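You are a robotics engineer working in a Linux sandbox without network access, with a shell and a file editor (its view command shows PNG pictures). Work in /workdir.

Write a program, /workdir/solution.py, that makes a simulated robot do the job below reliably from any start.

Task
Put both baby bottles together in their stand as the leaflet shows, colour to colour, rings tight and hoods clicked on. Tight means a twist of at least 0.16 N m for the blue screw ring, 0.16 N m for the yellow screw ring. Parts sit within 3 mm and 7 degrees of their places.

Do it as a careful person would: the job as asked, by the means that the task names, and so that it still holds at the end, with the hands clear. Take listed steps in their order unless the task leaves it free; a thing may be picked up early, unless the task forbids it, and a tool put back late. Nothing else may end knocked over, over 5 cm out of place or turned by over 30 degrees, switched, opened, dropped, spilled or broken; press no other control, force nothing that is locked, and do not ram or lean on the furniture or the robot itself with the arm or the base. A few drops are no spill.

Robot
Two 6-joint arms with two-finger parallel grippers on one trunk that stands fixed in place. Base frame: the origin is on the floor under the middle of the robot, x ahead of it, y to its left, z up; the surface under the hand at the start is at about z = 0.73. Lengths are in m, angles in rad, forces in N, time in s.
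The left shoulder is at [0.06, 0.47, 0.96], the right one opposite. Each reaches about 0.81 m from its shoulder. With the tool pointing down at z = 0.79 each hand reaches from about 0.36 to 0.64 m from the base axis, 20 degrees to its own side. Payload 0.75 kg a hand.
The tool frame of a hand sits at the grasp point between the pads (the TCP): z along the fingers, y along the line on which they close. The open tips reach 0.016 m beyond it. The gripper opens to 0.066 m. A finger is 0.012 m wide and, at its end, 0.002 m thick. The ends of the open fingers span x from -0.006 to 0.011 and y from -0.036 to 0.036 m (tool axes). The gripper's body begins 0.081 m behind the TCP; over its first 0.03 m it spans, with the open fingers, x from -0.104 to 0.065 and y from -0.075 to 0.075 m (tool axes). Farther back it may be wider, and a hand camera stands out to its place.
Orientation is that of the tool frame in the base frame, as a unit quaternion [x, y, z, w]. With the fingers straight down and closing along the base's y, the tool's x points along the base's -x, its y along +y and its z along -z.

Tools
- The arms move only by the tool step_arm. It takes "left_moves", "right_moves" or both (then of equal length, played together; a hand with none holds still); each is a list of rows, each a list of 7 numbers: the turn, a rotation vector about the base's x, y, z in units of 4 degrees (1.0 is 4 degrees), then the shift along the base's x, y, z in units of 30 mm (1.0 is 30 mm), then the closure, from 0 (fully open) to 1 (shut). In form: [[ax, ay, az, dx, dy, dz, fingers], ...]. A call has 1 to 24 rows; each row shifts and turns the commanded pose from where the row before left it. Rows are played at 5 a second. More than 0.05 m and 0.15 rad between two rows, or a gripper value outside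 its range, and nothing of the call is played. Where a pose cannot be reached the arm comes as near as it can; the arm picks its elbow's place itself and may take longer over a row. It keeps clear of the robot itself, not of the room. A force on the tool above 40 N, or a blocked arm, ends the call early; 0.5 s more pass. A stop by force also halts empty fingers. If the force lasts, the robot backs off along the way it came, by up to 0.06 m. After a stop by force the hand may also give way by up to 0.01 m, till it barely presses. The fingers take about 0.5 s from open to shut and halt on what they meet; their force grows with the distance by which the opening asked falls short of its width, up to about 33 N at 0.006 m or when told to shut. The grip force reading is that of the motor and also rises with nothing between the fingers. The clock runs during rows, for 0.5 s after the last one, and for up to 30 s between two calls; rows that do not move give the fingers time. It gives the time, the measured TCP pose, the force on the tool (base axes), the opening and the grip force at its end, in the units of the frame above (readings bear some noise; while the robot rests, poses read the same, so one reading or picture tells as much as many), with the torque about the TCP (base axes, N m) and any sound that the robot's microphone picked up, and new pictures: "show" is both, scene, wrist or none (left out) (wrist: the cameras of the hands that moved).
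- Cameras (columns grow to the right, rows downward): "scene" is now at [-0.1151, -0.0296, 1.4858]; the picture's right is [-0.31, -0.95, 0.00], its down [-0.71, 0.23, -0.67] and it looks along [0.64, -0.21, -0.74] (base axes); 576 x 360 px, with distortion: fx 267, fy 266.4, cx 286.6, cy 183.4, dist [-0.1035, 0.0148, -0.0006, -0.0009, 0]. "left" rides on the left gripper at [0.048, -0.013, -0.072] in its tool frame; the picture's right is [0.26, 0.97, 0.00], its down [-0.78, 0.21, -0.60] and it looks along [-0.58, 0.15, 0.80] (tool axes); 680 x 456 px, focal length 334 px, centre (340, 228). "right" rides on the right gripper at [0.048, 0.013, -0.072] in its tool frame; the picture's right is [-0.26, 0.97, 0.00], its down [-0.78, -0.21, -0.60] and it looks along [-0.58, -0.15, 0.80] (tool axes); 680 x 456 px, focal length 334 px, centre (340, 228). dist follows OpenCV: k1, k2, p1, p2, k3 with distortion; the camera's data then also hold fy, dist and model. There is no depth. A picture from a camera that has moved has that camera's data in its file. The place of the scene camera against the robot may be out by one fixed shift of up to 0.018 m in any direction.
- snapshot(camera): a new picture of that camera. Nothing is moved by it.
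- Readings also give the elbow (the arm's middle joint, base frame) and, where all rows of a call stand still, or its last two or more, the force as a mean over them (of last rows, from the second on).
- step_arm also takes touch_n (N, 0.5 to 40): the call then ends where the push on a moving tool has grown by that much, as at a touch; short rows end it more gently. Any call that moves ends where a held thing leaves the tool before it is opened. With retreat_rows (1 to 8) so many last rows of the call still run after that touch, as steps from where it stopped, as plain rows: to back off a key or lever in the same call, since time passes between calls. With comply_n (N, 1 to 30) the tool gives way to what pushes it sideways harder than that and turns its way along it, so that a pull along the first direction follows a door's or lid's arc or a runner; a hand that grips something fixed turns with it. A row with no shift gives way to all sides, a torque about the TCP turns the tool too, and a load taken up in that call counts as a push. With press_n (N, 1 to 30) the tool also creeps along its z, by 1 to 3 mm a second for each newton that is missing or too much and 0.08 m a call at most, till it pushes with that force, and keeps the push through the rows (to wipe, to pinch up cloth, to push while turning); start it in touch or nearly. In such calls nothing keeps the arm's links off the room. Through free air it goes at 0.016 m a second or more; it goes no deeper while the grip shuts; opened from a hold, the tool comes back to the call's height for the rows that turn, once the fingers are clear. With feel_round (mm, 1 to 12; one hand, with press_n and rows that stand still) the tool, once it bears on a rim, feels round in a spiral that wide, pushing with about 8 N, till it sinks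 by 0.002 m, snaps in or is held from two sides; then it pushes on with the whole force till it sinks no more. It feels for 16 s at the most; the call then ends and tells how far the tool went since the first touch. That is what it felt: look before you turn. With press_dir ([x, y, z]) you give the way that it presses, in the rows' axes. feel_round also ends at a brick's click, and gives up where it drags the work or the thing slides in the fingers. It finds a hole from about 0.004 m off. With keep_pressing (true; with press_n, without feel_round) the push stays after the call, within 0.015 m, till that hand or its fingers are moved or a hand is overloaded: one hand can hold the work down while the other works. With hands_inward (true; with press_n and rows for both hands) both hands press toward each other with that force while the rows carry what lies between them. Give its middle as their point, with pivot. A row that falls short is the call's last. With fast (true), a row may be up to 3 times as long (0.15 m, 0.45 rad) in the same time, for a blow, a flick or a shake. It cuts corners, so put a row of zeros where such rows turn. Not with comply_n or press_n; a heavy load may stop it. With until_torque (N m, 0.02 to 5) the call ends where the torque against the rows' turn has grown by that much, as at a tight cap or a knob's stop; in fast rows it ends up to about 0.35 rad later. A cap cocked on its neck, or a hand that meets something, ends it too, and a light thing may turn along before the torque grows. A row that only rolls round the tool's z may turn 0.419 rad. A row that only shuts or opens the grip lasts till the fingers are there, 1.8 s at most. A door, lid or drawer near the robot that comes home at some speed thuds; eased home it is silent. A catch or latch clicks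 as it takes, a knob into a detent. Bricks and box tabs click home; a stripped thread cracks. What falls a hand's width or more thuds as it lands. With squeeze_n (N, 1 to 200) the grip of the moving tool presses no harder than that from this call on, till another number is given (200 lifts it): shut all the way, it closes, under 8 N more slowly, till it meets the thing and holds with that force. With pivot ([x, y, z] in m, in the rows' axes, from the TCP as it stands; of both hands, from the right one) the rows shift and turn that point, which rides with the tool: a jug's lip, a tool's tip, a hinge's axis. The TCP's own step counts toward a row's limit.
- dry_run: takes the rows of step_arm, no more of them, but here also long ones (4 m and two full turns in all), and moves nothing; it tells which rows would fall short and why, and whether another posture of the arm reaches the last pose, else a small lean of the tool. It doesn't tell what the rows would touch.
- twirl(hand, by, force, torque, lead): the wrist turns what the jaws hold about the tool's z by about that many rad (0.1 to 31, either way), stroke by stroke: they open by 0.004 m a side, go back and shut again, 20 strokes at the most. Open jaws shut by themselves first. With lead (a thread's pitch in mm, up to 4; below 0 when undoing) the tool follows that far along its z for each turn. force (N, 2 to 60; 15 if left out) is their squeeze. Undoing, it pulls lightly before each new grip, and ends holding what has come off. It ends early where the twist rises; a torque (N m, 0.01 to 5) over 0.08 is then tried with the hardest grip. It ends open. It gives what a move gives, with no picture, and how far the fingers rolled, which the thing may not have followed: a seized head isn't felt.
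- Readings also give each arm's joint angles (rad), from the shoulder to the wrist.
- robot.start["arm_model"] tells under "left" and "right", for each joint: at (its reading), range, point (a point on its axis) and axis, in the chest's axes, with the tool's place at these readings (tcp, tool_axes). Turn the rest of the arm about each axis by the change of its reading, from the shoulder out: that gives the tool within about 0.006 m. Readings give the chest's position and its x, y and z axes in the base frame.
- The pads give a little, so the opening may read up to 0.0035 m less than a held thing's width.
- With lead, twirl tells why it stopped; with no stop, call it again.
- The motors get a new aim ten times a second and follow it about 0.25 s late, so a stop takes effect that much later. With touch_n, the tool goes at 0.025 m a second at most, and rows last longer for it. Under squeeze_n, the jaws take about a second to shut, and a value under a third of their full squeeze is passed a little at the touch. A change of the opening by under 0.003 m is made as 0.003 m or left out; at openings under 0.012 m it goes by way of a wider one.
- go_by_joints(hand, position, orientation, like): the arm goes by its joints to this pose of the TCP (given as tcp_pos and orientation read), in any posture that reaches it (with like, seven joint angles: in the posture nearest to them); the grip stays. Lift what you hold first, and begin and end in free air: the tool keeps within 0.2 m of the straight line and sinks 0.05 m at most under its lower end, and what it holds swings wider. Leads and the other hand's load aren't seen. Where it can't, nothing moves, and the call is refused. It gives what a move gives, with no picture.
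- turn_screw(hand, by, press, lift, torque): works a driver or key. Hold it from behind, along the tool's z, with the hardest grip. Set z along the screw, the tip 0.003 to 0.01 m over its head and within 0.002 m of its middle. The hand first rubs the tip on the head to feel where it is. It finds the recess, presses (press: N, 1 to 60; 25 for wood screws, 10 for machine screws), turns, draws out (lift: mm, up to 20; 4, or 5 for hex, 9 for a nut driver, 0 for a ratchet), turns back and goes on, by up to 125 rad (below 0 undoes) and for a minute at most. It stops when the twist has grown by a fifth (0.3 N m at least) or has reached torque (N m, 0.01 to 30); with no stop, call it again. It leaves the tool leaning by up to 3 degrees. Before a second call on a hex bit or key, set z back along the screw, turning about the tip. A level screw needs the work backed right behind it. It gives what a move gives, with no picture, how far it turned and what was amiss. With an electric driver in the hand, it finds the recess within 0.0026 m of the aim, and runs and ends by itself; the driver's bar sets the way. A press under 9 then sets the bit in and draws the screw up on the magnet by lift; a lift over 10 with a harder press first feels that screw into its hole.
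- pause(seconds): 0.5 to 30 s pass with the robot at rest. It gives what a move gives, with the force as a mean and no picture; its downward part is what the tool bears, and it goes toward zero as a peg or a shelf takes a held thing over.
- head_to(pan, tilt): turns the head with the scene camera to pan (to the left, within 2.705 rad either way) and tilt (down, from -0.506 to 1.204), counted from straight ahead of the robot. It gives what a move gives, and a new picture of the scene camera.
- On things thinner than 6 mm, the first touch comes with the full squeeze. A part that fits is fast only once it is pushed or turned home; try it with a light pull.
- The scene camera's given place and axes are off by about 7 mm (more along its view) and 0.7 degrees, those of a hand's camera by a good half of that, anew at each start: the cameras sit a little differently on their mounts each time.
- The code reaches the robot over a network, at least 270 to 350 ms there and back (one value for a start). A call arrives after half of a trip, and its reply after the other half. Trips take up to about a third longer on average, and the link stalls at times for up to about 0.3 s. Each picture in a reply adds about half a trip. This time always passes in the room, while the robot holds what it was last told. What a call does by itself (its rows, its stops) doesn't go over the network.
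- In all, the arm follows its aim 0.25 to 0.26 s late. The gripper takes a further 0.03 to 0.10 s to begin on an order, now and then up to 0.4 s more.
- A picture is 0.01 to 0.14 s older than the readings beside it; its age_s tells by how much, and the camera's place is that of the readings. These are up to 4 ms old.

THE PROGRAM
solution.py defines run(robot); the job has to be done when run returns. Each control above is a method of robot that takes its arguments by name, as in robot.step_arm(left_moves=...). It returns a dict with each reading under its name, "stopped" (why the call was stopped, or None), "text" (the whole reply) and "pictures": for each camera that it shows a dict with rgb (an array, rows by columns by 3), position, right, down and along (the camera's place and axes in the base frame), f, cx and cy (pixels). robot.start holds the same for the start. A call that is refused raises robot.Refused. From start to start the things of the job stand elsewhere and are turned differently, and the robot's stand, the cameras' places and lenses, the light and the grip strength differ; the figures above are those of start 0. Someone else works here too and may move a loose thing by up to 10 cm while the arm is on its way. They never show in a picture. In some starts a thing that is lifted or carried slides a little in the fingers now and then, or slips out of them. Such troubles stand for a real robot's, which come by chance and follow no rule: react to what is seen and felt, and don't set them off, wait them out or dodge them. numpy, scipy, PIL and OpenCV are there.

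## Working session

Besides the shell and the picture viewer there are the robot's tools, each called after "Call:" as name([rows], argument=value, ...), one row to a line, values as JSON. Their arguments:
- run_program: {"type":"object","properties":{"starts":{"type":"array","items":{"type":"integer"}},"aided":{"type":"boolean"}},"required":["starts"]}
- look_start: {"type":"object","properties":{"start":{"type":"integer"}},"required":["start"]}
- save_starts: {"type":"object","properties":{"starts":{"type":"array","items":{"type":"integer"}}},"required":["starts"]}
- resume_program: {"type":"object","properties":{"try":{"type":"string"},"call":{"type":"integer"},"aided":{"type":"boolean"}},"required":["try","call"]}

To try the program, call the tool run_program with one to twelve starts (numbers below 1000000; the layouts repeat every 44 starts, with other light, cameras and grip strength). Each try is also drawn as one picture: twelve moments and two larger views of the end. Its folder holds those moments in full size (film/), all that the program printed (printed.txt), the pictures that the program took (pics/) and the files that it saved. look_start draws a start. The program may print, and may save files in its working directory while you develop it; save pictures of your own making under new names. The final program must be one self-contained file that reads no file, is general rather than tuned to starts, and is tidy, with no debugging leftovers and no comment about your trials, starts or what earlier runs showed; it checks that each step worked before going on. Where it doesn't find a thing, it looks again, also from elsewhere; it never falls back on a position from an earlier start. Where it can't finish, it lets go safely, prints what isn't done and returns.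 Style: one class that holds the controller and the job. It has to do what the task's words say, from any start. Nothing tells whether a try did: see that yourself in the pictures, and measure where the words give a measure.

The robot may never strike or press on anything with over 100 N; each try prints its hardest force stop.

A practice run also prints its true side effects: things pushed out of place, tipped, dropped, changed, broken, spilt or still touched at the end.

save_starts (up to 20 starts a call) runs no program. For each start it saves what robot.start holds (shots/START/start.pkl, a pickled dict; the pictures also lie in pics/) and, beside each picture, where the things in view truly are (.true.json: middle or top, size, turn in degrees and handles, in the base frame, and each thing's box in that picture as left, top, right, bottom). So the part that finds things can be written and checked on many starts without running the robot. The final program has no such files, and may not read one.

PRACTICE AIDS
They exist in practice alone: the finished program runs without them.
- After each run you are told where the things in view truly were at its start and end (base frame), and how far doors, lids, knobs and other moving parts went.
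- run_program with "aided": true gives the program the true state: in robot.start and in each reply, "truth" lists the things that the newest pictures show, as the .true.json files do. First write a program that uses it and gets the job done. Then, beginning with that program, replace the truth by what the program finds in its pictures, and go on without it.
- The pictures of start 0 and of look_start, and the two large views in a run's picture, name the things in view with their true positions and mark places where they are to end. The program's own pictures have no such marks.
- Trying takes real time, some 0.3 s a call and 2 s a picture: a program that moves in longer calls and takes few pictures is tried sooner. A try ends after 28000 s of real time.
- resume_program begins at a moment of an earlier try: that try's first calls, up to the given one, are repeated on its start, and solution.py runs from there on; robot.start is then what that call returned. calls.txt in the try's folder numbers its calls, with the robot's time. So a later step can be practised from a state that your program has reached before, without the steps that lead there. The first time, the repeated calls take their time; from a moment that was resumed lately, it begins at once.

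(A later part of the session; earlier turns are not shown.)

```bash
cd /workdir; for s in 10 11; do grep -E "^== tighten|stroke|turn -?[0-9]|count|  ring |!!" runs/064_start$s/notes.txt | cut -c1-190; done; python3 tmp/cj.py runs/064_start10 runs/064_start11
```

```text
== tighten the blue ring  call 245 t=635.9 cpu 59
   stroke left lean 0.40 heading 0.17 span 108
   count 0 off [-1.1 -0.4  0.7] TRUE z 0.855 rel 131 bottle 135.0 [0.501, 0.04, 0.804] stand yaw -90.0
      turn 108 F [-0.6, 3.4, 24.5] -> [-5.6, 4.3, 21.8] T [0.04, -0.11, 0.15] want 23 press 17 count 106 rise 0.00 stalls 0
   count 106 off [-2.  -0.7  0.8] TRUE z 0.854 rel 24 bottle 134.0 [0.5, 0.04, 0.804] stand yaw -90.0
      turn 108 F [7.1, -6.0, 23.8] -> [-6.6, 3.0, 19.4] T [0.01, -0.33, 0.12] want 23 press 17 count 212 rise -0.02 stalls 0
   count 212 off [-2.6 -0.2  1. ] TRUE z 0.853 rel 278 bottle 133.0 [0.5, 0.04, 0.804] stand yaw -90.0
      turn 108 F [5.8, -4.4, 26.2] -> [-5.9, 3.0, 19.0] T [0.03, -0.29, 0.18] want 23 press 15 count 317 rise 0.03 stalls 0
   count 317 off [-2.7 -0.5  0.8] TRUE z 0.852 rel 170 bottle 133.0 [0.5, 0.04, 0.804] stand yaw -90.0
      turn 108 F [7.1, -6.2, 24.6] -> [-5.6, 2.9, 19.7] T [0.0, -0.22, 0.15] want 23 press 17 count 423 rise 0.00 stalls 0
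   count 423 off [-2.8 -0.2  0.8] TRUE z 0.851 rel 62 bottle 133.0 [0.499, 0.04, 0.804] stand yaw -90.0
      turn 108 F [-4.8, 8.7, 21.2] -> [-8.6, 2.2, 22.1] T [-0.07, -0.33, 0.16] want 23 press 19 count 529 rise 0.01 stalls 0
   count 529 off [-2.  -0.9  0.8] TRUE z 0.851 rel 314 bottle 133.0 [0.5, 0.039, 0.804] stand yaw -90.0
      turn 108 F [8.5, -7.6, 24.1] -> [-6.9, 3.5, 19.6] T [0.05, -0.19, 0.1] want 23 press 17 count 635 rise -0.05 stalls 0
   count 635 off [-2.9 -0.8  0.8] TRUE z 0.85 rel 207 bottle 132.0 [0.499, 0.039, 0.804] stand yaw -90.0
      turn 57 F [4.4, -3.3, 22.8] -> [4.6, -6.4, 23.1] T [0.22, -0.07, 0.07] want 23 press 18 count 690 rise -0.08 stalls 0
   count 690 off [-3.6 -0.2  1.3] TRUE z 0.849 rel 150 bottle 132.0 [0.499, 0.04, 0.804] stand yaw -90.0
      turn 108 F [7.4, -7.3, 24.5] -> [-8.2, 4.2, 26.7] T [0.03, -0.09, 0.16] want 31 press 23 count 796 rise 0.01 stalls 0
   count 796 off [-2.9  0.4  1.1] TRUE z 0.849 rel 44 bottle 133.0 [0.5, 0.041, 0.804] stand yaw -90.0
      turn 28 F [5.9, -4.7, 23.7] -> [9.7, -9.3, 28.9] T [0.08, -0.06, 0.11] want 31 press 24 count 822 rise -0.04 stalls 0
      turn 70 F [9.7, -9.3, 28.9] -> [-8.9, 3.7, 28.7] T [0.09, -0.11, 0.41] want 31 press 26 count 862 rise 0.26 stalls 1
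   ring 0.90 height 100.5 -> 101.1 TRUE z 0.849 rel 349 bottle 89.0 [0.5, 0.039, 0.804] stand yaw -90.0
== tighten the yellow ring  call 448 t=1148.5 cpu 85
   stroke right lean 0.20 heading 1.68 span 108
   count 0 off [ 0.  -0.1 -0. ] TRUE z 0.855 rel 200 bottle -147.0 [0.499, -0.069, 0.804] stand yaw -90.0
      turn 108 F [-9.8, -6.5, 21.3] -> [-6.3, -5.5, 21.4] T [0.1, -0.05, 0.14] want 23 press 19 count 106 rise 0.00 stalls 0
   count 106 off [ 1.2 -0.6 -0.1] TRUE z 0.854 rel 93 bottle -148.0 [0.5, -0.07, 0.804] stand yaw -90.0
      turn 108 F [-8.0, -3.7, 21.5] -> [-5.1, -5.4, 22.0] T [0.18, -0.02, 0.13] want 23 press 19 count 212 rise -0.01 stalls 0
   count 212 off [-0.1 -2.   0.3] TRUE z 0.853 rel 346 bottle -150.0 [0.499, -0.071, 0.804] stand yaw -90.0
      turn 108 F [3.4, 3.9, 23.9] -> [-3.0, -5.7, 20.1] T [0.27, 0.03, 0.13] want 23 press 17 count 317 rise 0.00 stalls 0
   count 317 off [-0.7 -2.2  0.8] TRUE z 0.852 rel 238 bottle -150.0 [0.499, -0.071, 0.804] stand yaw -90.0
      turn 108 F [5.6, 6.2, 23.5] -> [-5.5, -5.6, 18.7] T [0.3, -0.04, 0.12] want 23 press 18 count 423 rise -0.01 stalls 0
   count 423 off [ 1.  -1.8  0.3] TRUE z 0.851 rel 132 bottle -152.0 [0.5, -0.071, 0.804] stand yaw -90.0
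      turn 108 F [4.4, 4.7, 24.9] -> [-4.7, -5.5, 18.5] T [0.15, -0.07, 0.12] want 23 press 16 count 529 rise -0.01 stalls 0
   count 529 off [ 1.4 -2.4  0.4] TRUE z 0.851 rel 25 bottle -152.0 [0.5, -0.071, 0.804] stand yaw -90.0
      turn 108 F [1.0, 3.3, 21.4] -> [-5.6, -5.8, 20.0] T [0.17, 0.05, 0.09] want 23 press 19 count 635 rise -0.04 stalls 0
   count 635 off [ 0.6 -2.8  0.5] TRUE z 0.85 rel 277 bottle -153.0 [0.5, -0.072, 0.804] stand yaw -90.0
      turn 57 F [4.4, 5.9, 25.6] -> [8.1, 7.4, 23.5] T [-0.15, 0.13, 0.11] want 23 press 16 count 690 rise -0.01 stalls 0
   count 690 off [-0.1 -2.9  0.5] TRUE z 0.849 rel 220 bottle -154.0 [0.499, -0.072, 0.804] stand yaw -90.0
      turn 108 F [-4.9, -2.8, 22.6] -> [-5.3, -7.7, 23.3] T [0.37, -0.01, 0.2] want 31 press 25 count 796 rise 0.08 stalls 0
   count 796 off [-0.5 -3.2  0.5] TRUE z 0.849 rel 115 bottle -156.0 [0.499, -0.072, 0.804] stand yaw -90.0
      turn 28 F [2.0, 2.8, 24.4] -> [8.3, 8.5, 29.2] T [-0.02, 0.28, 0.17] want 31 press 23 count 822 rise 0.05 stalls 0
      turn 70 F [8.3, 8.5, 29.2] -> [-5.0, -6.2, 24.3] T [0.16, 0.03, 0.34] want 31 press 25 count 862 rise 0.22 stalls 1
   ring 0.89 height 100.5 -> 102.5 TRUE z 0.849 rel 58 bottle 164.0 [0.499, -0.072, 0.804] stand yaw -90.0
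== tighten the blue ring  call 249 t=649.2 cpu 66
   stroke right lean 0.30 heading 1.80 span 108
   count 0 off [-0.  -0.4  0.5] TRUE z 0.855 rel 15 bottle -176.0 [0.451, -0.013, 0.804] stand yaw -89.0
      turn 108 F [-3.6, -2.4, 23.6] -> [-4.6, -6.3, 20.8] T [0.27, -0.07, 0.13] want 23 press 18 count 106 rise 0.00 stalls 0
   count 106 off [-0.2 -1.1  0.3] TRUE z 0.854 rel 268 bottle -177.0 [0.451, -0.013, 0.804] stand yaw -89.0
      turn 108 F [-3.6, -2.0, 24.9] -> [-4.6, -7.5, 20.7] T [0.23, -0.07, 0.14] want 23 press 16 count 212 rise 0.01 stalls 0
   count 212 off [-0.3 -1.2  0.3] TRUE z 0.853 rel 161 bottle -178.0 [0.451, -0.013, 0.804] stand yaw -89.0
      turn 108 F [-6.1, -2.6, 20.6] -> [-4.5, -6.3, 21.9] T [0.26, -0.08, 0.14] want 23 press 20 count 317 rise 0.00 stalls 0
   count 317 off [-0.5 -1.3  0.4] TRUE z 0.852 rel 54 bottle -178.0 [0.451, -0.014, 0.804] stand yaw -89.0
      turn 108 F [-0.8, 1.5, 25.6] -> [-3.7, -5.8, 19.5] T [0.24, -0.1, 0.09] want 23 press 16 count 423 rise -0.05 stalls 0
   count 423 off [-0.1 -1.4  0.5] TRUE z 0.851 rel 307 bottle -178.0 [0.451, -0.014, 0.804] stand yaw -89.0
      turn 108 F [-6.1, -4.6, 22.3] -> [-4.5, -6.6, 21.6] T [0.18, -0.07, 0.13] want 23 press 19 count 529 rise 0.00 stalls 0
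   count 529 off [-0.4 -1.5  0.7] TRUE z 0.851 rel 199 bottle -179.0 [0.451, -0.014, 0.804] stand yaw -89.0
      turn 108 F [-6.9, -4.5, 21.6] -> [-2.9, -6.2, 21.4] T [0.22, -0.05, 0.1] want 23 press 19 count 635 rise -0.03 stalls 0
   count 635 off [-0.8 -2.1  0.7] TRUE z 0.85 rel 91 bottle -179.0 [0.45, -0.014, 0.804] stand yaw -89.0
      turn 57 F [-4.1, -1.4, 22.7] -> [3.5, 4.5, 23.3] T [0.09, -0.03, 0.11] want 23 press 18 count 690 rise -0.02 stalls 0
   count 690 off [-0.8 -1.9  0.5] TRUE z 0.849 rel 35 bottle -180.0 [0.45, -0.014, 0.804] stand yaw -89.0
      turn 108 F [-4.0, -1.5, 27.6] -> [-3.2, -5.8, 23.7] T [0.22, -0.08, 0.16] want 31 press 21 count 796 rise 0.03 stalls 0
   count 796 off [-0.8 -2.   0.3] TRUE z 0.849 rel 293 bottle 175.0 [0.45, -0.014, 0.804] stand yaw -89.0
      turn 28 F [2.0, 4.1, 26.2] -> [8.0, 9.5, 27.4] T [-0.01, 0.35, 0.15] want 31 press 22 count 822 rise 0.02 stalls 0
      turn 70 F [8.0, 9.5, 27.4] -> [-3.5, -5.6, 24.2] T [0.32, -0.02, 0.39] want 31 press 25 count 862 rise 0.26 stalls 1
   ring 0.94 height 100.5 -> 100.9 TRUE z 0.849 rel 232 bottle 136.0 [0.45, -0.013, 0.804] stand yaw -89.0
== tighten the yellow ring  call 405 t=1019.8 cpu 85
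   stroke right lean 0.00 heading 2.47 span 200
   count 0 off [ 1.1 -0.4  1.1] TRUE z 0.855 rel 170 bottle -49.0 [0.451, -0.124, 0.804] stand yaw -89.0
      turn 200 F [0.3, 1.5, 26.1] -> [4.0, 2.4, 25.5] T [-0.15, 0.11, 0.2] want 23 press 16 count 198 rise 0.00 stalls 0
   count 198 off [ 1.3 -0.3  1.1] TRUE z 0.853 rel 331 bottle -50.0 [0.451, -0.124, 0.804] stand yaw -89.0
      turn 200 F [-4.1, -1.4, 23.8] -> [2.1, 1.7, 25.1] T [0.05, 0.0, 0.16] want 23 press 17 count 396 rise -0.02 stalls 0
   count 396 off [ 1.6 -0.6  1.2] TRUE z 0.852 rel 132 bottle -52.0 [0.451, -0.124, 0.804] stand yaw -89.0
      turn 200 F [-0.2, -0.3, 22.5] -> [2.5, 2.4, 25.1] T [0.0, 0.02, 0.16] want 23 press 18 count 595 rise 0.00 stalls 0
   count 595 off [ 0.8 -1.2  1.2] TRUE z 0.85 rel 293 bottle -53.0 [0.451, -0.125, 0.804] stand yaw -89.0
      turn 97 F [-3.1, -1.3, 25.2] -> [-5.0, -4.0, 22.8] T [0.04, -0.02, 0.12] want 23 press 16 count 690 rise -0.04 stalls 0
   count 690 off [ 0.8 -1.5  1.1] TRUE z 0.849 rel 197 bottle -54.0 [0.451, -0.125, 0.804] stand yaw -89.0
      turn 134 F [-1.8, 0.1, 25.4] -> [-1.3, -1.2, 25.7] T [0.0, -0.04, 0.16] want 31 press 22 count 822 rise 0.00 stalls 0
      turn 66 F [-1.3, -1.2, 25.7] -> [6.1, 5.2, 34.1] T [-0.12, 0.22, 0.29] want 31 press 27 count 888 rise 0.13 stalls 0
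   count 888 off [ 0.9 -0.2  0.9] TRUE z 0.849 rel 24 bottle -80.0 [0.451, -0.124, 0.804] stand yaw -90.0
      turn 70 F [1.0, 2.4, 21.4] -> [-3.4, -3.8, 26.6] T [-0.03, -0.22, 0.41] want 31 press 26 count 926 rise 0.25 stalls 1
   ring 0.90 height 100.5 -> 101.6 TRUE z 0.849 rel 24 bottle -150.0 [0.451, -0.125, 0.804] stand yaw -90.0
064_start10 blue tb0 5 644 701 807 862*[rb349 tb3] 861 861 860 861 861
064_start10 yellow tb0 286 643 700 805 862*[rb58 tb285] 862 862
064_start11 blue tb0 238 644 700 802 863*[rb232 tb237] 862 863
064_start11 yellow tb0 215 597 693 866*[rb24 tb214] 866*[rb24 tb214] 867
```

View /workdir/runs/064_start11/film.png

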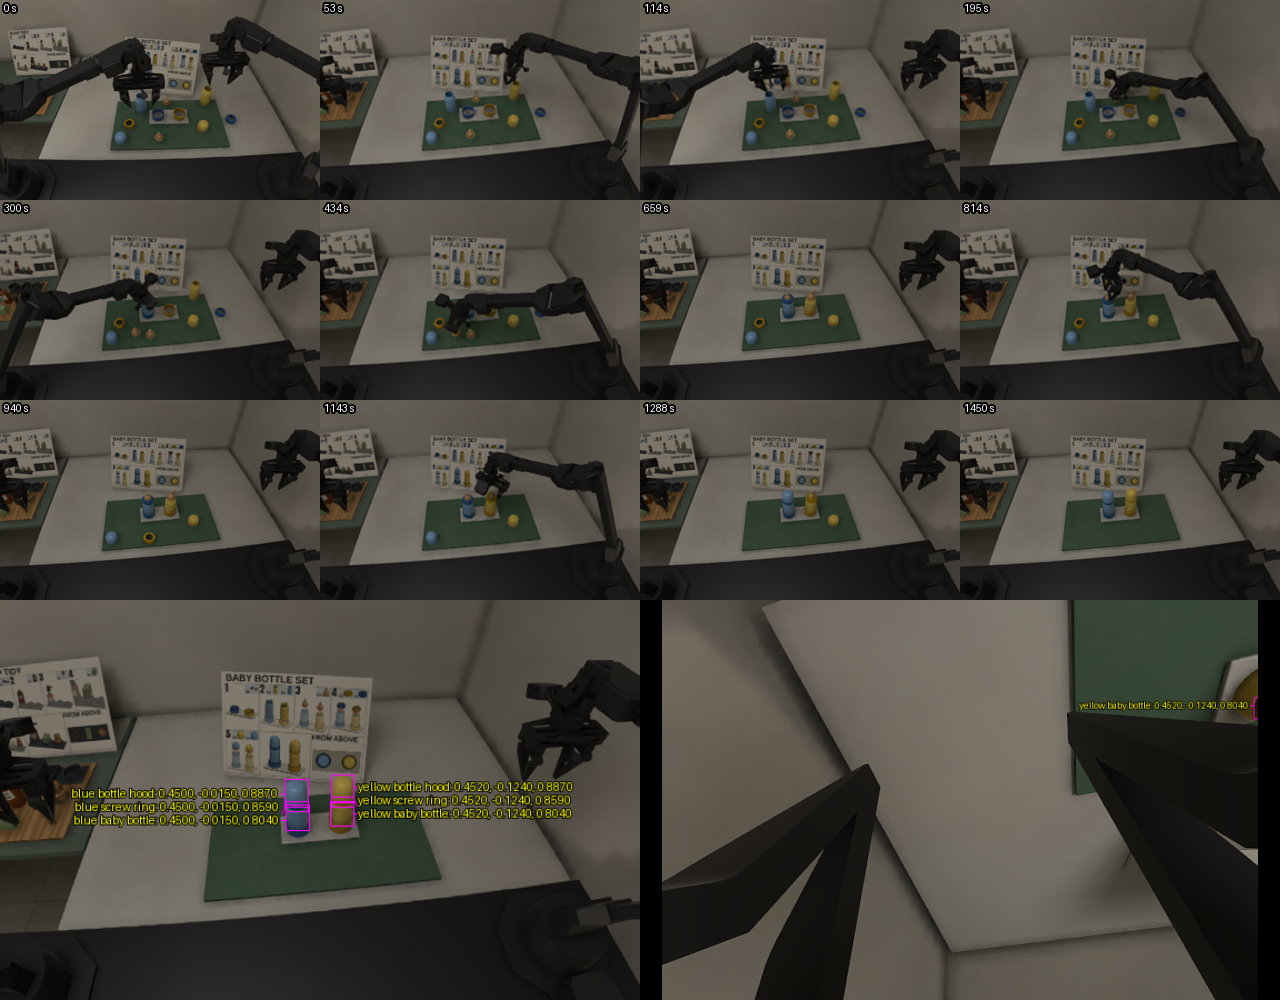

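```bash
cd /workdir; sed -n 200,499p dev/p1.py
```

```text
    sides = np.diff(rz, axis=0)
    normal = np.unwrap(np.arctan2(-sides[:, 0], sides[:, 1]))
    samples = [[*(rz[i] + t * side), normal[i]] for i, side in enumerate(sides)
               for t in np.linspace(0, 1, int(np.ceil(np.linalg.norm(side) / 0.003)) + 1)]
    radius, height = rz.max(0)
    section = np.zeros((int(height * 4000) + 4, int(radius * 4000) + 4), np.uint8)
    cv2.fillPoly(section, [np.round(rz * 64000).astype(np.int32)], 1, shift=4)
    section = cv2.erode(section, np.ones((3, 3), np.uint8), borderType=cv2.BORDER_REPLICATE) > 0
    hull = [(r * np.cos(a), r * np.sin(a), z) for r, z in rz if r > 0 for a in np.arange(12) * np.pi / 6]
    return SimpleNamespace(round=True, radius=radius, height=height, samples=np.array(samples), section=section,
                           hull=np.array(hull), creases=[(*rz[i], normal[i - 1], normal[i]) for i in creases])


def slab(length, width, height):
    return SimpleNamespace(round=False, half=np.array([length, width]) / 2000, height=height / 1000)


SHAPES = {
    "bottle": lathe([(0, 0), (24, 0), (27, 3), (27, 89.5), (21.2, 101), (21.2, 112), (18.8, 112), (18.8, 4), (0, 4)], (5, 6)),
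    "teat": lathe([(0, 0), (17, 0), (17, 6.4), (21.4, 6.4), (21.4, 9.5), (15.8, 9.5), (15.8, 20), (14.1, 26.2), (10.4, 31),
                   (5.5, 33.5), (6.4, 43.5), (5.4, 47.1), (2.9, 49.1), (0, 49.5)], (4,)),
    "ring": lathe([(22.5, 15.3), (22.5, 0), (27.1, 0), (27.1, 14), (23.6, 14), (23.6, 21), (16.5, 21), (16.5, 15.3),
                   (22.5, 15.3)], (3, 5, 6)),
    "hood": lathe([(0, 0), (26.8, 0), (26, 30.2), (21.2, 42), (13.6, 47.5), (0, 48)]),
    "socket": lathe([(28, 0), (31.5, 0), (31.5, 30), (28, 30), (28, 0)], (2, 3)),
    "stand": slab(90, 200, 8),
    "board": slab(300, 560, 10),
}


def make_thing(kind, colour, p=(0, 0, 0), axes=np.eye(3)):
    pieces = [(SHAPES[kind], colour, np.zeros(3))]
    if kind == "stand":
        pieces += [(SHAPES["socket"], shade, at) for shade, at in SOCKET_AT.items()]
    return SimpleNamespace(kind=kind, colour=colour, name=f"{colour} {kind}", p=np.array(p, float), R=np.array(axes),
                           shape=SHAPES[kind], pieces=pieces, squash=np.ones(3), prior=None, shifted=0)


def middle_of(thing):
    return thing.p + thing.R[:, 2] * thing.shape.height / 2


def lowest(thing):
    return thing.p[2] + (thing.shape.hull @ thing.R[2]).min()


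def highest(thing):
    return max(thing.p[2] + ((shape.hull + offset) @ thing.R[2]).max() for shape, _, offset in thing.pieces if shape.round)


def set_prior(thing, shift, tilt):
    """How far a thing may be from its present pose, along and about its own axes, in m and rad."""
    spread = np.r_[np.broadcast_to(shift, 3), np.broadcast_to(tilt, 2), 1e-3 if thing.shape.round else 0.1]
    thing.prior = thing.p.copy(), thing.R.copy(), spread


def distance_to(thing, points):
    """The least distance of the points from the boxes and cylinders that enclose a thing."""
    least = np.inf
    for shape, _, offset in thing.pieces:
        local = (points - thing.p) @ thing.R - offset
        aside = np.hypot(local[:, 0], local[:, 1]) - shape.radius if shape.round else (abs(local[:, :2]) - shape.half).max(1)
        beyond = abs(local[:, 2] - shape.height / 2) - shape.height / 2
        least = min(least, np.where((aside > 0) & (beyond > 0), np.hypot(aside, beyond), np.maximum(aside, beyond)).min())
    return least


def hidden_by(shape, points, eye):
    """Which points the solid hides from the eye, both in the solid's frame."""
    hidden = np.zeros(len(points), bool)
    length = np.linalg.norm(eye - points, axis=1)
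    d = (eye - points) / length[:, None]
    a = (d[:, :2] ** 2).sum(1) + 1e-12
    b = (points[:, :2] * d[:, :2]).sum(1)
    root = b * b - a * ((points[:, :2] ** 2).sum(1) - shape.radius ** 2)
    half = np.sqrt(np.maximum(root, 0))
    rise = np.where(abs(d[:, 2]) < 1e-9, 1e-9, d[:, 2])
    low, high = np.sort([-points[:, 2] / rise, (shape.height - points[:, 2]) / rise], axis=0)
    enter = np.maximum(np.maximum((-b - half) / a, low), 0.0008)
    leave = np.minimum(np.minimum((half - b) / a, high), length)
    k = np.flatnonzero((root > 0) & (leave > enter))
    if len(k):
        steps = enter[k, None] + (leave - enter)[k, None] * np.linspace(0, 1, 40)
        at = points[k, None] + steps[..., None] * d[k, None]
        r = np.minimum((np.hypot(at[..., 0], at[..., 1]) * 4000 + 0.5).astype(int), shape.section.shape[1] - 1)
        z = (at[..., 2] * 4000 + 0.5).astype(int)
        hidden[k] = (shape.section[np.clip(z, 0, shape.section.shape[0] - 1), r] & (z > 0)).any(1)
    return hidden


def slab_contour(shape, eye):
    points, normals = [], []
    for axis in (0, 1):
        for side in (-1, 1):
            if side * eye[axis] < shape.half[axis]:
                along = np.arange(0.008 - shape.half[1 - axis], shape.half[1 - axis] - 0.007, 0.006)
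                edge = np.full((len(along), 3), shape.height)
                edge[:, axis], edge[:, 1 - axis] = side * shape.half[axis], along
                normal = unit(np.cross(np.eye(3)[1 - axis], edge - eye))
                points.append(edge)
                normals.append(normal * np.sign(normal[:, axis] * side)[:, None])
    points = np.vstack(points)
    return points, np.vstack(normals), np.full(len(points), SILHOUETTE)


def contour(shape, eye, count):
    """Edge points as the eye sees them, the normals of their planes of sight, and the kind of each edge."""
    if not shape.round:
        return slab_contour(shape, eye)
    distance, facing_eye = max(np.hypot(eye[0], eye[1]), 1e-6), np.arctan2(eye[1], eye[0])
    r, z, angle = shape.samples.T
    nr, nz = np.cos(angle), np.sin(angle)
    phi = (np.arange(count) + 0.5) * 2 * np.pi / count - np.pi
    facing = nr[:, None] * (distance * np.cos(phi) - r[:, None]) + (nz * (eye[2] - z))[:, None]
    step = np.hypot(np.diff(r), np.diff(z))
    i, j = np.nonzero((facing[:-1] * facing[1:] < 0) & ((step < 1e-9) & (np.diff(angle) > 0))[:, None])
    t = facing[i, j] / (facing[i, j] - facing[i + 1, j])
    cosine = (nr * r - nz * (eye[2] - z)) / np.maximum(nr * distance, 1e-9)
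    k = np.flatnonzero((abs(cosine) < 1) & (np.r_[0, step] > 1e-9))
    at = np.r_[i, k, k]
    around = np.r_[phi[j], np.arccos(cosine[k]), -np.arccos(cosine[k])] + facing_eye
    outward = np.r_[nr[i] * (1 - t) + nr[i + 1] * t, nr[k], nr[k]]
    upward = np.r_[nz[i] * (1 - t) + nz[i + 1] * t, nz[k], nz[k]]
    points = [np.column_stack([r[at] * np.cos(around), r[at] * np.sin(around), z[at]])]
    normals = [unit(np.column_stack([outward * np.cos(around), outward * np.sin(around), upward]))]
    for radius, height, *faces in shape.creases:
        seen = [np.cos(a) * (distance * np.cos(phi) - radius) + np.sin(a) * (eye[2] - height) > 0 for a in faces]
        around = phi[seen[0] & seen[1]] + facing_eye
        circle = np.column_stack([radius * np.cos(around), radius * np.sin(around), np.full(len(around), height)])
        points.append(circle)
        normal = unit(np.cross(np.cross(UP, circle), circle - eye))
        normals.append(np.where(normal[:, 2:] < 0, normal, -normal))
    points, normals = np.vstack(points), np.vstack(normals)
    edge = np.r_[np.where(outward < -0.01, HOLE, SILHOUETTE), np.full(len(points) - len(at), CREASE)]
    k = ~hidden_by(shape, points + normals * (edge != CREASE)[:, None] * 0.0002, eye)
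    return points[k], normals[k], edge[k]


# Pictures

def colour_maps(rgb):
    """How much each pixel looks like each of COLOURS, from 0 to 255, once the light's cast is taken out."""
    smooth = cv2.GaussianBlur(rgb.astype(np.float32), (0, 0), 1.0)
    logs, light = np.log(smooth + 5), smooth.mean(2)
    red, blue = logs[..., 0] - logs[..., 1], logs[..., 2] - logs[..., 1]
    grey = (abs(red - 0.03) < 0.13) & (abs(blue + 0.1) < 0.14)
    grey &= light > 0.6 * np.percentile(light[::4, ::4], 97)
    cast = (np.median(red[grey]), np.median(blue[grey])) if grey.sum() > 2000 else (0.03, -0.1)
    red, blue = red - np.float32(cast[0]), blue - np.float32(cast[1])
    light = light / np.float32(np.percentile(light[grey], 70) if grey.sum() > 2000 else 125)
    vivid = sigmoid((np.hypot(red, blue) - 0.2) / 0.03) * sigmoid((light - 0.13) / 0.015)
    maps = [sigmoid((blue - red - 0.3) / 0.04) * sigmoid((blue - 0.04) / 0.03),
            sigmoid((-blue - 0.44) / 0.04) * sigmoid((red + 0.06) / 0.03),
            sigmoid((red - 0.11) / 0.015) * sigmoid((blue + 0.48) / 0.03) * sigmoid((-blue - 0.17) / 0.03),
            sigmoid((-red - 0.17) / 0.03) * sigmoid((-0.03 - blue) / 0.03),
            sigmoid((light - 0.5) / 0.05) * (1 - vivid),
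            sigmoid((0.32 - light) / 0.025) * (1 - vivid)]
    return (np.array(maps) * 255).astype(np.uint8)


def project(view, points):
    local = (points - view.p) @ view.R
    return local[..., :2] / np.maximum(local[..., 2:], 1e-3) * view.f + view.centre


def on_level(view, pixels, z):
    """Where the rays through these pixels reach the height z."""
    rays = np.column_stack([(pixels - view.centre) / view.f, np.ones(len(pixels))]) @ view.R.T
    return view.p + rays * (z - view.p[2]) / np.minimum(rays[:, 2:], -1e-3)


def pixels_per_metre(view, p):
    return view.f / max((p - view.p) @ view.R[:, 2], 0.06)


def likeness(view, colour, pixels):
    """The colour maps at these pixels, from 0 to 1; outside the picture all counts as hidden."""
    x, y = np.rint(pixels[..., 0]).astype(int), np.rint(pixels[..., 1]).astype(int)
    height, width = view.maps.shape[1:]
    inside = (x >= 0) & (y >= 0) & (x < width) & (y < height)
    value = view.maps[colour, np.clip(y, 0, height - 1), np.clip(x, 0, width - 1)] / np.float32(255)
    return np.where(inside, value, np.equal(colour, DARK))


def covered(view, things, margin=5):
    """The pixels that the round pieces of these things take up."""
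    mask = np.zeros(view.maps.shape[1:], np.uint8)
    for thing in things:
        for shape, _, offset in thing.pieces:
            if shape.round and (thing.p + thing.R @ offset - view.p) @ view.R[:, 2] > 0.02:
                pixels = project(view, (shape.hull + offset) @ thing.R.T + thing.p)
                cv2.fillConvexPoly(mask, cv2.convexHull(np.clip(pixels, -5000, 5000).astype(np.int32)), 1)
    return cv2.dilate(mask, np.ones((2 * margin + 1,) * 2, np.uint8)) > 0


def outline(view, thing, others=(), count=60):
    """The edges of a thing that the view should show, less what the others hide."""
    eye = (view.p - thing.p) @ thing.R / thing.squash
    parts = []
    for shape, colour, offset in thing.pieces:
        points, normals, edge = contour(shape, eye - offset, count)
        parts.append((points + offset, normals, edge, np.full(len(points), COLOURS.index(colour)), np.full(len(points), len(parts))))
    points, normals, edge, colour, piece = (np.concatenate(x) for x in zip(*parts))
    points, normals = points * thing.squash, normals / thing.squash
    world = points @ thing.R.T + thing.p
    pixels = project(view, world)
    size = np.array(view.maps.shape[:0:-1])
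    depth = (world - view.p) @ view.R[:, 2]
    k = (pixels > 3).all(1) & (pixels < size - 4).all(1) & (depth > 0.02)
    sight = unit(thing.p - view.p)
    for other in [thing] + view.held + [other for other in others if other is not thing]:
        if thing.shape.round and np.linalg.norm(np.cross(other.p - view.p, sight)) > 0.2:
            continue
        for index, (shape, _, offset) in enumerate(other.pieces):
            free = k & (piece != index) if other is thing else k
            if shape.round and free.any():
                k[free] = ~hidden_by(shape, (world[free] - other.p) @ other.R - offset, (view.p - other.p) @ other.R - offset)
    return SimpleNamespace(points=points[k], pixels=pixels[k], depth=depth[k], edge=edge[k], colour=colour[k],
                           normals=unit((normals[k] @ thing.R.T @ view.R)[:, :2]))


def match_edges(view, thing, others, span):
    """Looks across each expected edge, span pixels either way, for the edge in the picture."""
    line = outline(view, thing, others)
    if not len(line.points):
        return None
    step = 0.5 if span <= 4 else 1.0
    offsets = np.arange(-span - step, span + step + 0.01, step)
    across, along = line.normals[:, None], line.normals[:, None, ::-1] * [-1, 1]
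    at = line.pixels[:, None] + offsets[:, None] * across
    inner, outer = (sum(cv2.remap(view.image, (at + d * across + k * along).astype(np.float32), None, cv2.INTER_LINEAR,
                                  borderMode=cv2.BORDER_REPLICATE) / np.float32(300) for k in (-1.5, 0, 1.5)) for d in (-0.8, 0.8))
    slope = np.linalg.norm(inner - outer, axis=2)
    contrast = slope / (np.linalg.norm(inner + outer, axis=2) / 2 + 30)
    under_gloss = np.maximum(2.5, 0.0015 * view.f / line.depth)[:, None, None]
    own_inside, own_deeper, own_outside = (likeness(view, line.colour[:, None], at + d * across) for d in (-2.5, -under_gloss, 2.5))
    clear = 1 - likeness(view, DARK, at + 3 * across)
    darker_outside = (inner - outer).sum(2) > 0
    plausible = np.maximum(own_inside, 0.8 * own_deeper) * np.choose(line.edge[:, None], [
        (1 - 0.6 * own_outside) * clear, np.maximum(darker_outside, 1 - own_outside), darker_outside * own_outside])
    peak = np.zeros(slope.shape, bool)
    peak[:, 1:-1] = (slope[:, 1:-1] >= slope[:, :-2]) & (slope[:, 1:-1] > slope[:, 2:])
    score = peak * plausible * np.minimum(contrast / 0.12, 1 + contrast) * np.exp(-0.5 * (offsets / span) ** 2)
    i, j = np.arange(len(at)), np.clip(score.argmax(1), 1, len(offsets) - 2)
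    before, top, after = slope[i, j - 1], slope[i, j], slope[i, j + 1]
    shift = offsets[j] + step * np.clip(0.5 * (before - after) / np.minimum(before - 2 * top + after, -1e-6), -0.5, 0.5)
    k = score[i, j] > 0.12
    inward = np.where(line.edge == HOLE, -1, 1)[:, None]
    visible = (line.edge != CREASE) & (likeness(view, DARK, line.pixels + 3 * inward * line.normals) < 0.5)
    near = abs(shift) < np.maximum(1.8, 0.00045 * view.f / line.depth)
    weights = np.minimum(score[i, j], 1)[k]
    return SimpleNamespace(view=view, thing=thing, points=line.points[k], normals=line.normals[k], scale=span / 4,
                           pixels=(line.pixels + shift[:, None] * line.normals)[k],
                           weights=weights * 4 / max(1, np.sqrt(weights.sum() / 12)) / max(1, span / 2) ** 2,
                           expected=visible.sum(), confirmed=(visible & k & near).sum())


def match_blob(view, thing, others, distance):
    """The shift in the picture, by up to that distance, at which the thing's silhouette best encloses its colour."""
    line = outline(view, thing, others, 32)
    k = np.flatnonzero((line.edge != CREASE) & (line.colour < 3))
    if len(k) < 12:
        return None
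    k = k[::1 + len(k) // 70]
    span = min(distance * pixels_per_metre(view, thing.p), 80)
    step = max(2, span / 12)
    steps = np.arange(-(span // step), span // step + 1) * step
    shifts = np.stack(np.meshgrid(steps, steps), -1).reshape(-1, 1, 2)
    inner, outer = (line.pixels[k] + d * max(3, step) * line.normals[k] + shifts for d in (-1, 1))
    score = ((likeness(view, line.colour[k], inner) - likeness(view, line.colour[k], outer))
             * (1 - likeness(view, DARK, outer))).mean(1)
    best = np.argmax(score - 0.05 * (shifts[:, 0] ** 2).sum(1) / span ** 2)
    if score[best] < 0.25:
        return None
    middle = line.points[k].mean(0)
    pixel = project(view, middle @ thing.R.T + thing.p) + shifts[best, 0]
    return SimpleNamespace(view=view, thing=thing, points=np.array([middle] * 2), normals=np.eye(2), scale=2 * step,
                           pixels=np.array([pixel] * 2), weights=np.full(2, score[best] / 4), score=score[best],
                           shift=shifts[best, 0], count=(line.edge != CREASE).sum())


def twist_equations(match):
    """Normal equations of a match for a shift and a turn of its thing about the base's origin."""
    view, thing = match.view, match.thing
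    world = match.points @ thing.R.T + thing.p
    local = (world - view.p) @ view.R
    miss = ((project(view, world) - match.pixels) * match.normals).sum(1)
    depth = np.maximum(local[:, 2:], 0.01)
    slant = -(match.normals * local[:, :2] / depth).sum(1)
    gradient = np.column_stack([match.normals, slant]) * view.f / depth @ view.R.T
    rows = np.column_stack([gradient, np.cross(world, gradient)])
    weights = match.weights / (1 + (miss / match.scale) ** 2)
    return (rows.T * weights) @ rows, rows.T @ (weights * miss)


def twist_about(p, axes):
    """Maps a shift of p along the given axes and a turn about them to a twist about the origin."""
    return np.block([[axes, np.cross(p, axes.T).T], [np.zeros((3, 3)), axes]])
```

```bash
cd /workdir; sed -n 260,470p dev/p2.py
```

```text
            spreads.extend(spread)
            misses.extend(miss)

        for thing in things:
            p, axes, spread = thing.prior
            rotation = turn_of(turn_between(axes[:, 2], thing.R[:, 2]) if thing.shape.round else thing.R @ axes.T)
            add(id(thing), spread, np.r_[(thing.p - p) @ thing.R, rotation @ thing.R])
        for hand in self.arms if calibrate else ():
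            add(hand, CALIBRATION_SPREAD, self.arms[hand].calibration)
        for view in views:
            add(id(view), np.repeat((0.0003, 0.001) if view.hand else (0.015, 0.015), 3), view.error)
        normal = np.diag(np.array(spreads) ** -2.0)
        gradient = normal @ misses
        motions = {}
        for view in views:
            motion = np.zeros((6, len(spreads)))
            motion[:, column[id(view)]] = np.eye(6)
            if view.hand:
                p, axes = self.camera(view.hand, view.q)
                for i, d in enumerate(np.eye(15) * 1e-5):
                    moved, turned = self.camera(view.hand, view.q, self.arms[view.hand].calibration + d)
                    motion[:, column[view.hand].start + i] = np.r_[moved - p, turn_of(turned @ axes.T)] / 1e-5
            motions[id(view)] = twist_about(view.p, np.eye(3)) @ motion
        for match in matches:
            motion = -motions[id(match.view)] if calibrate else np.zeros((6, len(spreads)))
            motion[:, column[id(match.thing)]] = twist_about(match.thing.p, match.thing.R)
            square, slope = twist_equations(match)
            used = np.flatnonzero(motion.any(0))
            normal[np.ix_(used, used)] += motion[:, used].T @ square @ motion[:, used]
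            gradient += motion.T @ slope
        step = -np.linalg.solve(normal, gradient)
        for thing in things:
            change = step[column[id(thing)]]
            thing.p, thing.R = thing.p + thing.R @ change[:3], thing.R @ turn(change[3:])
        for hand in self.arms if calibrate else ():
            self.arms[hand].calibration = self.arms[hand].calibration + step[column[hand]]
        for view in views:
            view.error = view.error + step[column[id(view)]]
            self.aim_view(view)

    def fit(self, views, things, distances=(), spans=(10, 6, 4, 3, 2), calibrate=False):
        """Fits the things to the pictures, by colour within the distances, then by edges within the spans.

        Gives the share of each one's outline that the pictures confirm."""
        for distance in distances:
            matches = [match_blob(view, thing, self.things, distance) for view in views for thing in things]
            for _ in range(6 if calibrate else 3):
                self.adjust(matches, things, calibrate)
            for view in views:
                self.aim_view(view)
        for span in spans:
            matches = [match_edges(view, thing, self.things, span) for view in views for thing in things]
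            for _ in range(3):
                self.adjust(matches, things, calibrate)
        own = [[match for match in matches if match is not None and match.thing is thing] for thing in things]
        return [sum(match.confirmed for match in some) / max(30, sum(match.expected for match in some)) for some in own]

    def refine(self, thing, views, shift, tilt):
        """Fits a thing that should be near its pose, searching ever wider till it fits well; gives the best share."""
        set_prior(thing, shift, tilt)
        fits = []
        for distances, spans in (((), (8, 5, 3, 2)), ((), (24, 16, 10, 6, 4, 3, 2)), ((0.012,), (12, 8, 5, 3, 2))):
            thing.p, thing.R = thing.prior[:2]
            fits.append((*self.fit(views, [thing], distances, spans), thing.p, thing.R))
            if fits[-1][0] > 0.85:
                break
        share, thing.p, thing.R = max(fits, key=lambda fit: fit[0])
        return share

    def knows(self, thing):
        return any(thing is other for other in self.things)

    def forget(self, thing):
        self.things = [other for other in self.things if other is not thing]

    def near_edge(self, p):
        outside = (abs((p - self.board.p) @ self.board.R)[:2] - self.board.shape.half).max()
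        return abs(outside) < 0.03

    def guesses(self, view, thing, attitudes):
        """Poses on the table at which the thing would explain a patch of its colour, best first."""
        shape, colour, offset = thing.pieces[-1]
        patches = np.where(covered(view, self.things), 0, view.maps[COLOURS.index(colour)])
        scale = pixels_per_metre(view, on_level(view, view.centre[None], BOARD_Z)[0].clip([0.2, -0.5, 0], [0.6, 0.3, 1]))
        step = max(3, int(0.014 * scale))
        rows, columns = np.nonzero(cv2.blur(patches, (3 * step, 3 * step))[::step, ::step] > 50)
        pixels = np.column_stack([columns, rows]) * step
        found = []
        for axes in attitudes:
            middle = axes @ (offset + UP * shape.height / 2)
            foot = -(shape.hull @ axes[2]).min() if thing.shape.round else 0
            places = on_level(view, pixels, BOARD_Z + foot + middle[2])
            for pixel, place in zip(pixels, places):
                if (place[:2] > WORK_AREA[0]).all() and (place[:2] < [self.board.p[0] + LEAFLET, WORK_AREA[1, 1]]).all():
                    level = self.ground(place) + foot + middle[2]
                    thing.p, thing.R = on_level(view, pixel[None], level)[0] - middle, axes
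                    match = match_blob(view, thing, self.things, 0.009)
                    if match is not None:
                        p = on_level(view, (pixel + match.shift)[None], level)[0] - middle
                        found.append((match.score * min(1, match.count / 30), p, axes))
        best = []
        for _, p, axes in sorted(found, key=lambda guess: -guess[0]):
            if len(best) < 3 and all(np.linalg.norm(p - a) > 0.015 or np.linalg.norm(axes - b) > 0.9 for a, b in best):
                best.append((p, axes))
        return best

    def locate(self, thing, views):
        """Fits a thing that is roughly placed; one that seems to stand flat is set on what it stands on."""
        flat = not thing.shape.round or (not any(view.hand for view in views) and tilt_of(thing.R) < 0.01)
        set_prior(thing, [0.012, 0.012, 0.0005 if flat else 0.005], 0.003 if flat else 0.25)
        share, = self.fit(views, [thing], (0.012,), (12, 8, 6, 4, 3, 2))
        if not flat and tilt_of(thing.R) < 0.07 and abs(lowest(thing) - self.ground(thing.p)) < 0.004:
            thing.p, thing.R = np.r_[middle_of(thing)[:2], self.ground(thing.p)], np.eye(3)
            set_prior(thing, [0.003, 0.003, 0.0003], 0.001)
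            share, = self.fit(views, [thing], spans=(4, 3, 2))
        return share

    def search(self, thing, views, enough, fallen=False):
        """Looks for a thing among what the known things don't explain, and adds it to them if it is found."""
        self.forget(thing)
        attitudes = [about_z(a) for a in SPINS] if thing.kind == "stand" else [np.eye(3)]
        if fallen:
            attitudes += [about_z(a) @ about_y(tilt) for tilt in PARTS[thing.kind].rests for a in SPINS[::2 if tilt < 3 else 24]]
        best, before = (0, thing.p, thing.R), (thing.p, thing.R)
        for view in views:
            for thing.p, thing.R in self.guesses(view, thing, attitudes):
                share = self.locate(thing, views)
                self.note(f"      guess {thing.name} {share:.2f} {np.round(thing.p, 3)} {tilt_of(thing.R):.2f}")  #D
                best = max(best, (share, thing.p, thing.R), key=lambda fit: fit[0])
                if share > 0.88:
                    break
            if best[0] > 0.8:
                break
        thing.p, thing.R = best[1:] if best[0] > enough else before
        if best[0] > enough:
            self.things.append(thing)
        return best[0] > enough

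    def search_missing(self, views):
        for enough, fallen in ((0.78, False), (0.55, True)):
            for part in self.loose:
                if not self.knows(part):
                    self.search(part, views, enough, fallen)

    def find_board(self, scene):
        rows, columns = np.nonzero(cv2.erode(scene.maps[COLOURS.index("green")], np.ones((3, 3), np.uint8)) > 150)
        points = on_level(scene, np.column_stack([columns, rows]), BOARD_Z)[:, :2]
        points = points[(points > WORK_AREA[0]).all(1) & (points < WORK_AREA[1]).all(1)]
        if len(points) < 2000:
            return False
        low, high = np.percentile(points, [0.5, 99.5], axis=0)
        self.board.p, self.board.R = np.r_[(low + high) / 2, TABLE_Z], np.eye(3)
        set_prior(self.board, [0.02, 0.02, 0.0005], 0.002)
        self.fit([scene], [self.board], spans=(20, 12, 6, 3))
        self.things = [self.board]
        return True

    def overview(self, scene):
        if not (self.find_board(scene) and self.search(self.stand, [scene], 0.35)):
            return False
        for part in self.loose:
            self.search(part, [scene], 0.45)
        return True

    def calibrate(self, views, distances):
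        """Fits both arms and all known things to the pictures together, and drops the things that they don't bear out."""
        for thing in self.things:
            level = not thing.shape.round or (tilt_of(thing.R) < 0.05 and not self.near_edge(thing.p))
            set_prior(thing, [0.02, 0.02, 0.0004 if level else 0.006], 0.002 if level else 0.2)
        shares = self.fit(views, self.things, distances, (10, 6, 4, 3, 2) if distances else (4, 3, 2), calibrate=True)
        self.note("calibrate " + " ".join(f"{t.name} {s:.2f}" for t, s in zip(self.things, shares)))  #D
        self.things = [thing for thing, share in zip(self.things, shares) if share > (0.78 if distances else 0.55) or not thing.shape.round]
        return np.median(shares) > 0.5

    def identify(self, scene, views):
        """Calibrates the arms and finds the parts."""
        if not self.calibrate([scene] + views, (0.035, 0.012)):
            return False
        self.search_missing(views)
        self.calibrate([scene] + views, ())
        self.scene_error = scene.error
        for part in self.loose:
            if self.knows(part):
                self.locate(part, views)
        return True

    def survey(self):
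        for hand in self.arms:
            self.travel(hand, (PARK[hand], tool_axes(0, 0)))
        for self.head in HEAD_POSES:
            scene = self.scene_view()
            if not self.overview(scene):
                continue
            views = []
            for hand, side in (("right", -1), ("left", 1)):
                places = np.column_stack([np.resize([0.05, -0.04, 0.1], 9), side * np.linspace(0.24, -0.08, 9), np.full(9, 0.03)])
                views += self.look_around(hand, self.board.p + places)
            self.dump_survey(scene, views)  #D
            if self.identify(scene, views):
                return
            for arm in self.arms.values():
                arm.calibration = np.zeros(15)
            self.park("left")
        raise RuntimeError("the stand and the parts weren't found")
```

```bash
cd /workdir; ls shots | tr '\n' ' '; echo; grep -B8 -A3 "seen clearly" runs/060_start8/notes.txt runs/060_start4/notes.txt | cut -c1-220; cat runs/06[04]*/notes.txt runs/059*/notes.txt runs/045*/notes.txt | grep "held " | awk '{print $2}' | sort -n | awk '{a[NR]=$1} END {for(i=1;i<=25;i++) printf "%s ",a[i]; print " of", NR}'
```

```text
0 1 10 11 12 13 14 15 16 17 18 19 2 20 21 22 23 24 25 26 27 28 29 3 30 31 32 33 34 35 36 37 38 39 4 40 41 42 43 44 45 46 47 48 49 5 50 51 52 53 54 55 56 57 58 59 6 7 8 9 
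runs/060_start8/notes.txt-      lower 48 miss [-2.   1.7  0. ] F [0.8, -0.7, 2.0] w 0.0658
runs/060_start8/notes.txt-      lower 36 miss [-0.9  0.8  0.7] F [1.2, -0.8, 1.8] w 0.0658
runs/060_start8/notes.txt-      lower 25 miss [-0.7 -0.1  0.3] F [0.7, 0.3, 1.8] w 0.0658
runs/060_start8/notes.txt-      lower 13 miss [-0.3 -0.4 -0.6] F [0.8, -1.1, 2.3] w 0.0658
runs/060_start8/notes.txt-      lower 2 miss [ 0.  -0.4 -0.4] F [0.3, 0.5, 3.0] w 0.0658
runs/060_start8/notes.txt-      lowered miss [ 0.7 -0.4  1.2] F [0.5, 0.4, 3.3] w 0.0658
runs/060_start8/notes.txt-      gripped 0.0530 18.6
runs/060_start8/notes.txt-      held 0.50 w 0.053 foot [16.8  0.  71.1] -> [18.3  0.3 71.6] axis [-0.199  0.    -0.98 ] -> [-0.216  0.001 -0.976]
runs/060_start8/notes.txt:  !! the yellow bottle isn't seen clearly in the fingers t=355.4 calls=129
runs/060_start8/notes.txt-      settle 0 miss [ 0.9 -0.9  0.2] 0.006
runs/060_start8/notes.txt-      lower 13 miss [ 1.  -0.9  0.3] F [1.2, -0.2, 2.0] w 0.053
runs/060_start8/notes.txt-      lower 2 miss [ 0.4 -0.4  0.3] F [0.4, 0.3, 1.3] w 0.053
--
runs/060_start4/notes.txt-      lower 13 miss [-0.   0.1  0.2] F [-0.1, 1.6, 2.6] w 0.0655
runs/060_start4/notes.txt-      lower 2 miss [-0.1  0.5  0.6] F [0.2, 0.9, 2.5] w 0.0655
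runs/060_start4/notes.txt-      lowered miss [0.  0.3 1.2] F [1.3, 0.2, 1.3] w 0.0655
runs/060_start4/notes.txt-      gripped 0.0514 8.4
runs/060_start4/notes.txt-      held 0.94 w 0.0514 foot [ 5.1  0.  21.8] -> [ 4.7 -0.1 22.3] axis [-0.199  0.    -0.98 ] -> [-0.198 -0.001 -0.98 ]
runs/060_start4/notes.txt-   plan yellow hood->yellow right lean 0.20 low 0.008 cost 0.00+0.08 from [ 0.309 -0.077  0.752] to [ 0.453 -0.063  0.863] tilt 0.00 early False
runs/060_start4/notes.txt-      held 0.71 w 0.0509 foot [ 4.7 -0.1 22.3] -> [ 5.4  0.1 25.8] axis [-0.198 -0.001 -0.98 ] -> [-0.199 -0.001 -0.98 ]
runs/060_start4/notes.txt-      held 0.57 w 0.0509 foot [ 5.4  0.1 25.8] -> [ 5.4  0.2 25.9] axis [-0.199 -0.001 -0.98 ] -> [-0.2   -0.004 -0.98 ]
runs/060_start4/notes.txt:  !! the yellow hood isn't seen clearly in the fingers t=1571.5 calls=651
runs/060_start4/notes.txt-      settle 0 miss [-0.3 -0.2 -1.1] 0.013
runs/060_start4/notes.txt-      lower 13 miss [-0.7 -0.1 -0.3] F [1.3, 1.9, 2.3] w 0.0506
runs/060_start4/notes.txt-      lower 2 miss [ 0.1 -0.5 -2.6] F [-1.9, -3.1, 10.3] w 0.0506
t=364.5 the the the the 0.50 0.57 0.62 0.62 0.64 0.65 0.65 0.65 0.65 0.65 0.66 0.66 0.66 0.66 0.67 0.67 0.67 0.67 0.67 0.67  of 686
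```

```bash
cd /workdir; cat tmp/sk.py; ls runs/060_start8/dbg | head -30
```

```text
import sys; sys.path.insert(0,'dev')
from job import *
from mont import mont
import glob
def load(f):
    v,state=pickle.load(open(f,'rb'))
    v.rgb=cv2.imdecode(v.png,cv2.IMREAD_COLOR)
    v.image=(cv2.GaussianBlur(v.rgb.astype(np.float32),(0,0),0.7)*100).astype(np.uint16); v.maps=colour_maps(v.rgb); v.held=getattr(v,'held',[])
    J=BottleJob.__new__(BottleJob); J.__dict__.update(state); J.note=print; J.truth=v.truth; J.sketch=lambda *a:None; J.rng=np.random.default_rng(0)
    return J,v
def draw(v,things,s=1,gain=1.3,only=None):
    im=np.clip(cv2.resize(v.rgb[...,::-1],None,fx=s,fy=s,interpolation=cv2.INTER_CUBIC)*gain,0,255).astype(np.uint8)
    for t in only or things:
        l=outline(v,t,things)
        for p,k in zip((l.pixels+.5)*s-.5,l.edge): cv2.circle(im,tuple(np.round(p*8).astype(int)),8,[(0,0,255),(0,255,0),(255,0,255)][k],-1,shift=3)
    return im
def files(run,calls):
    return [f for f in sorted(glob.glob(f'runs/{run}/dbg/0*.pkl')) if int(f.split('/')[-1][:4]) in calls]
if __name__=='__main__':
    fs=files(sys.argv[1],eval(sys.argv[2])); ims=[]
    for f in fs:
        J,v=load(f); ims.append(draw(v,J.things))
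    cols=int(sys.argv[3]) if len(sys.argv)>3 else 2
    mont(ims,cols=cols,scale=float(sys.argv[4]) if len(sys.argv)>4 else 1.0,gain=1.0,labels=[f.split('/')[-1] for f in fs])
0054_near.pkl
0064_held.pkl
0066_held.pkl
0084_near.pkl
0095_held.pkl
0097_held.pkl
0097_stand.pkl
0099_held.pkl
0099_stand.pkl
0102_held.pkl
0102_stand.pkl
0104_held.pkl
0104_stand.pkl
0109_held.pkl
0113_seat.pkl
0113_stand.pkl
0118_near.pkl
0129_held.pkl
0141_near.pkl
0152_held.pkl
0154_held.pkl
0154_stand.pkl
0156_held.pkl
0156_stand.pkl
0159_held.pkl
0159_stand.pkl
0162_held.pkl
0162_stand.pkl
0167_held.pkl
0171_seat.pkl
```

```bash
cd /workdir; python3 tmp/sk.py 060_start8 "[118,129,152,154]"
```

```text
(no output)
```

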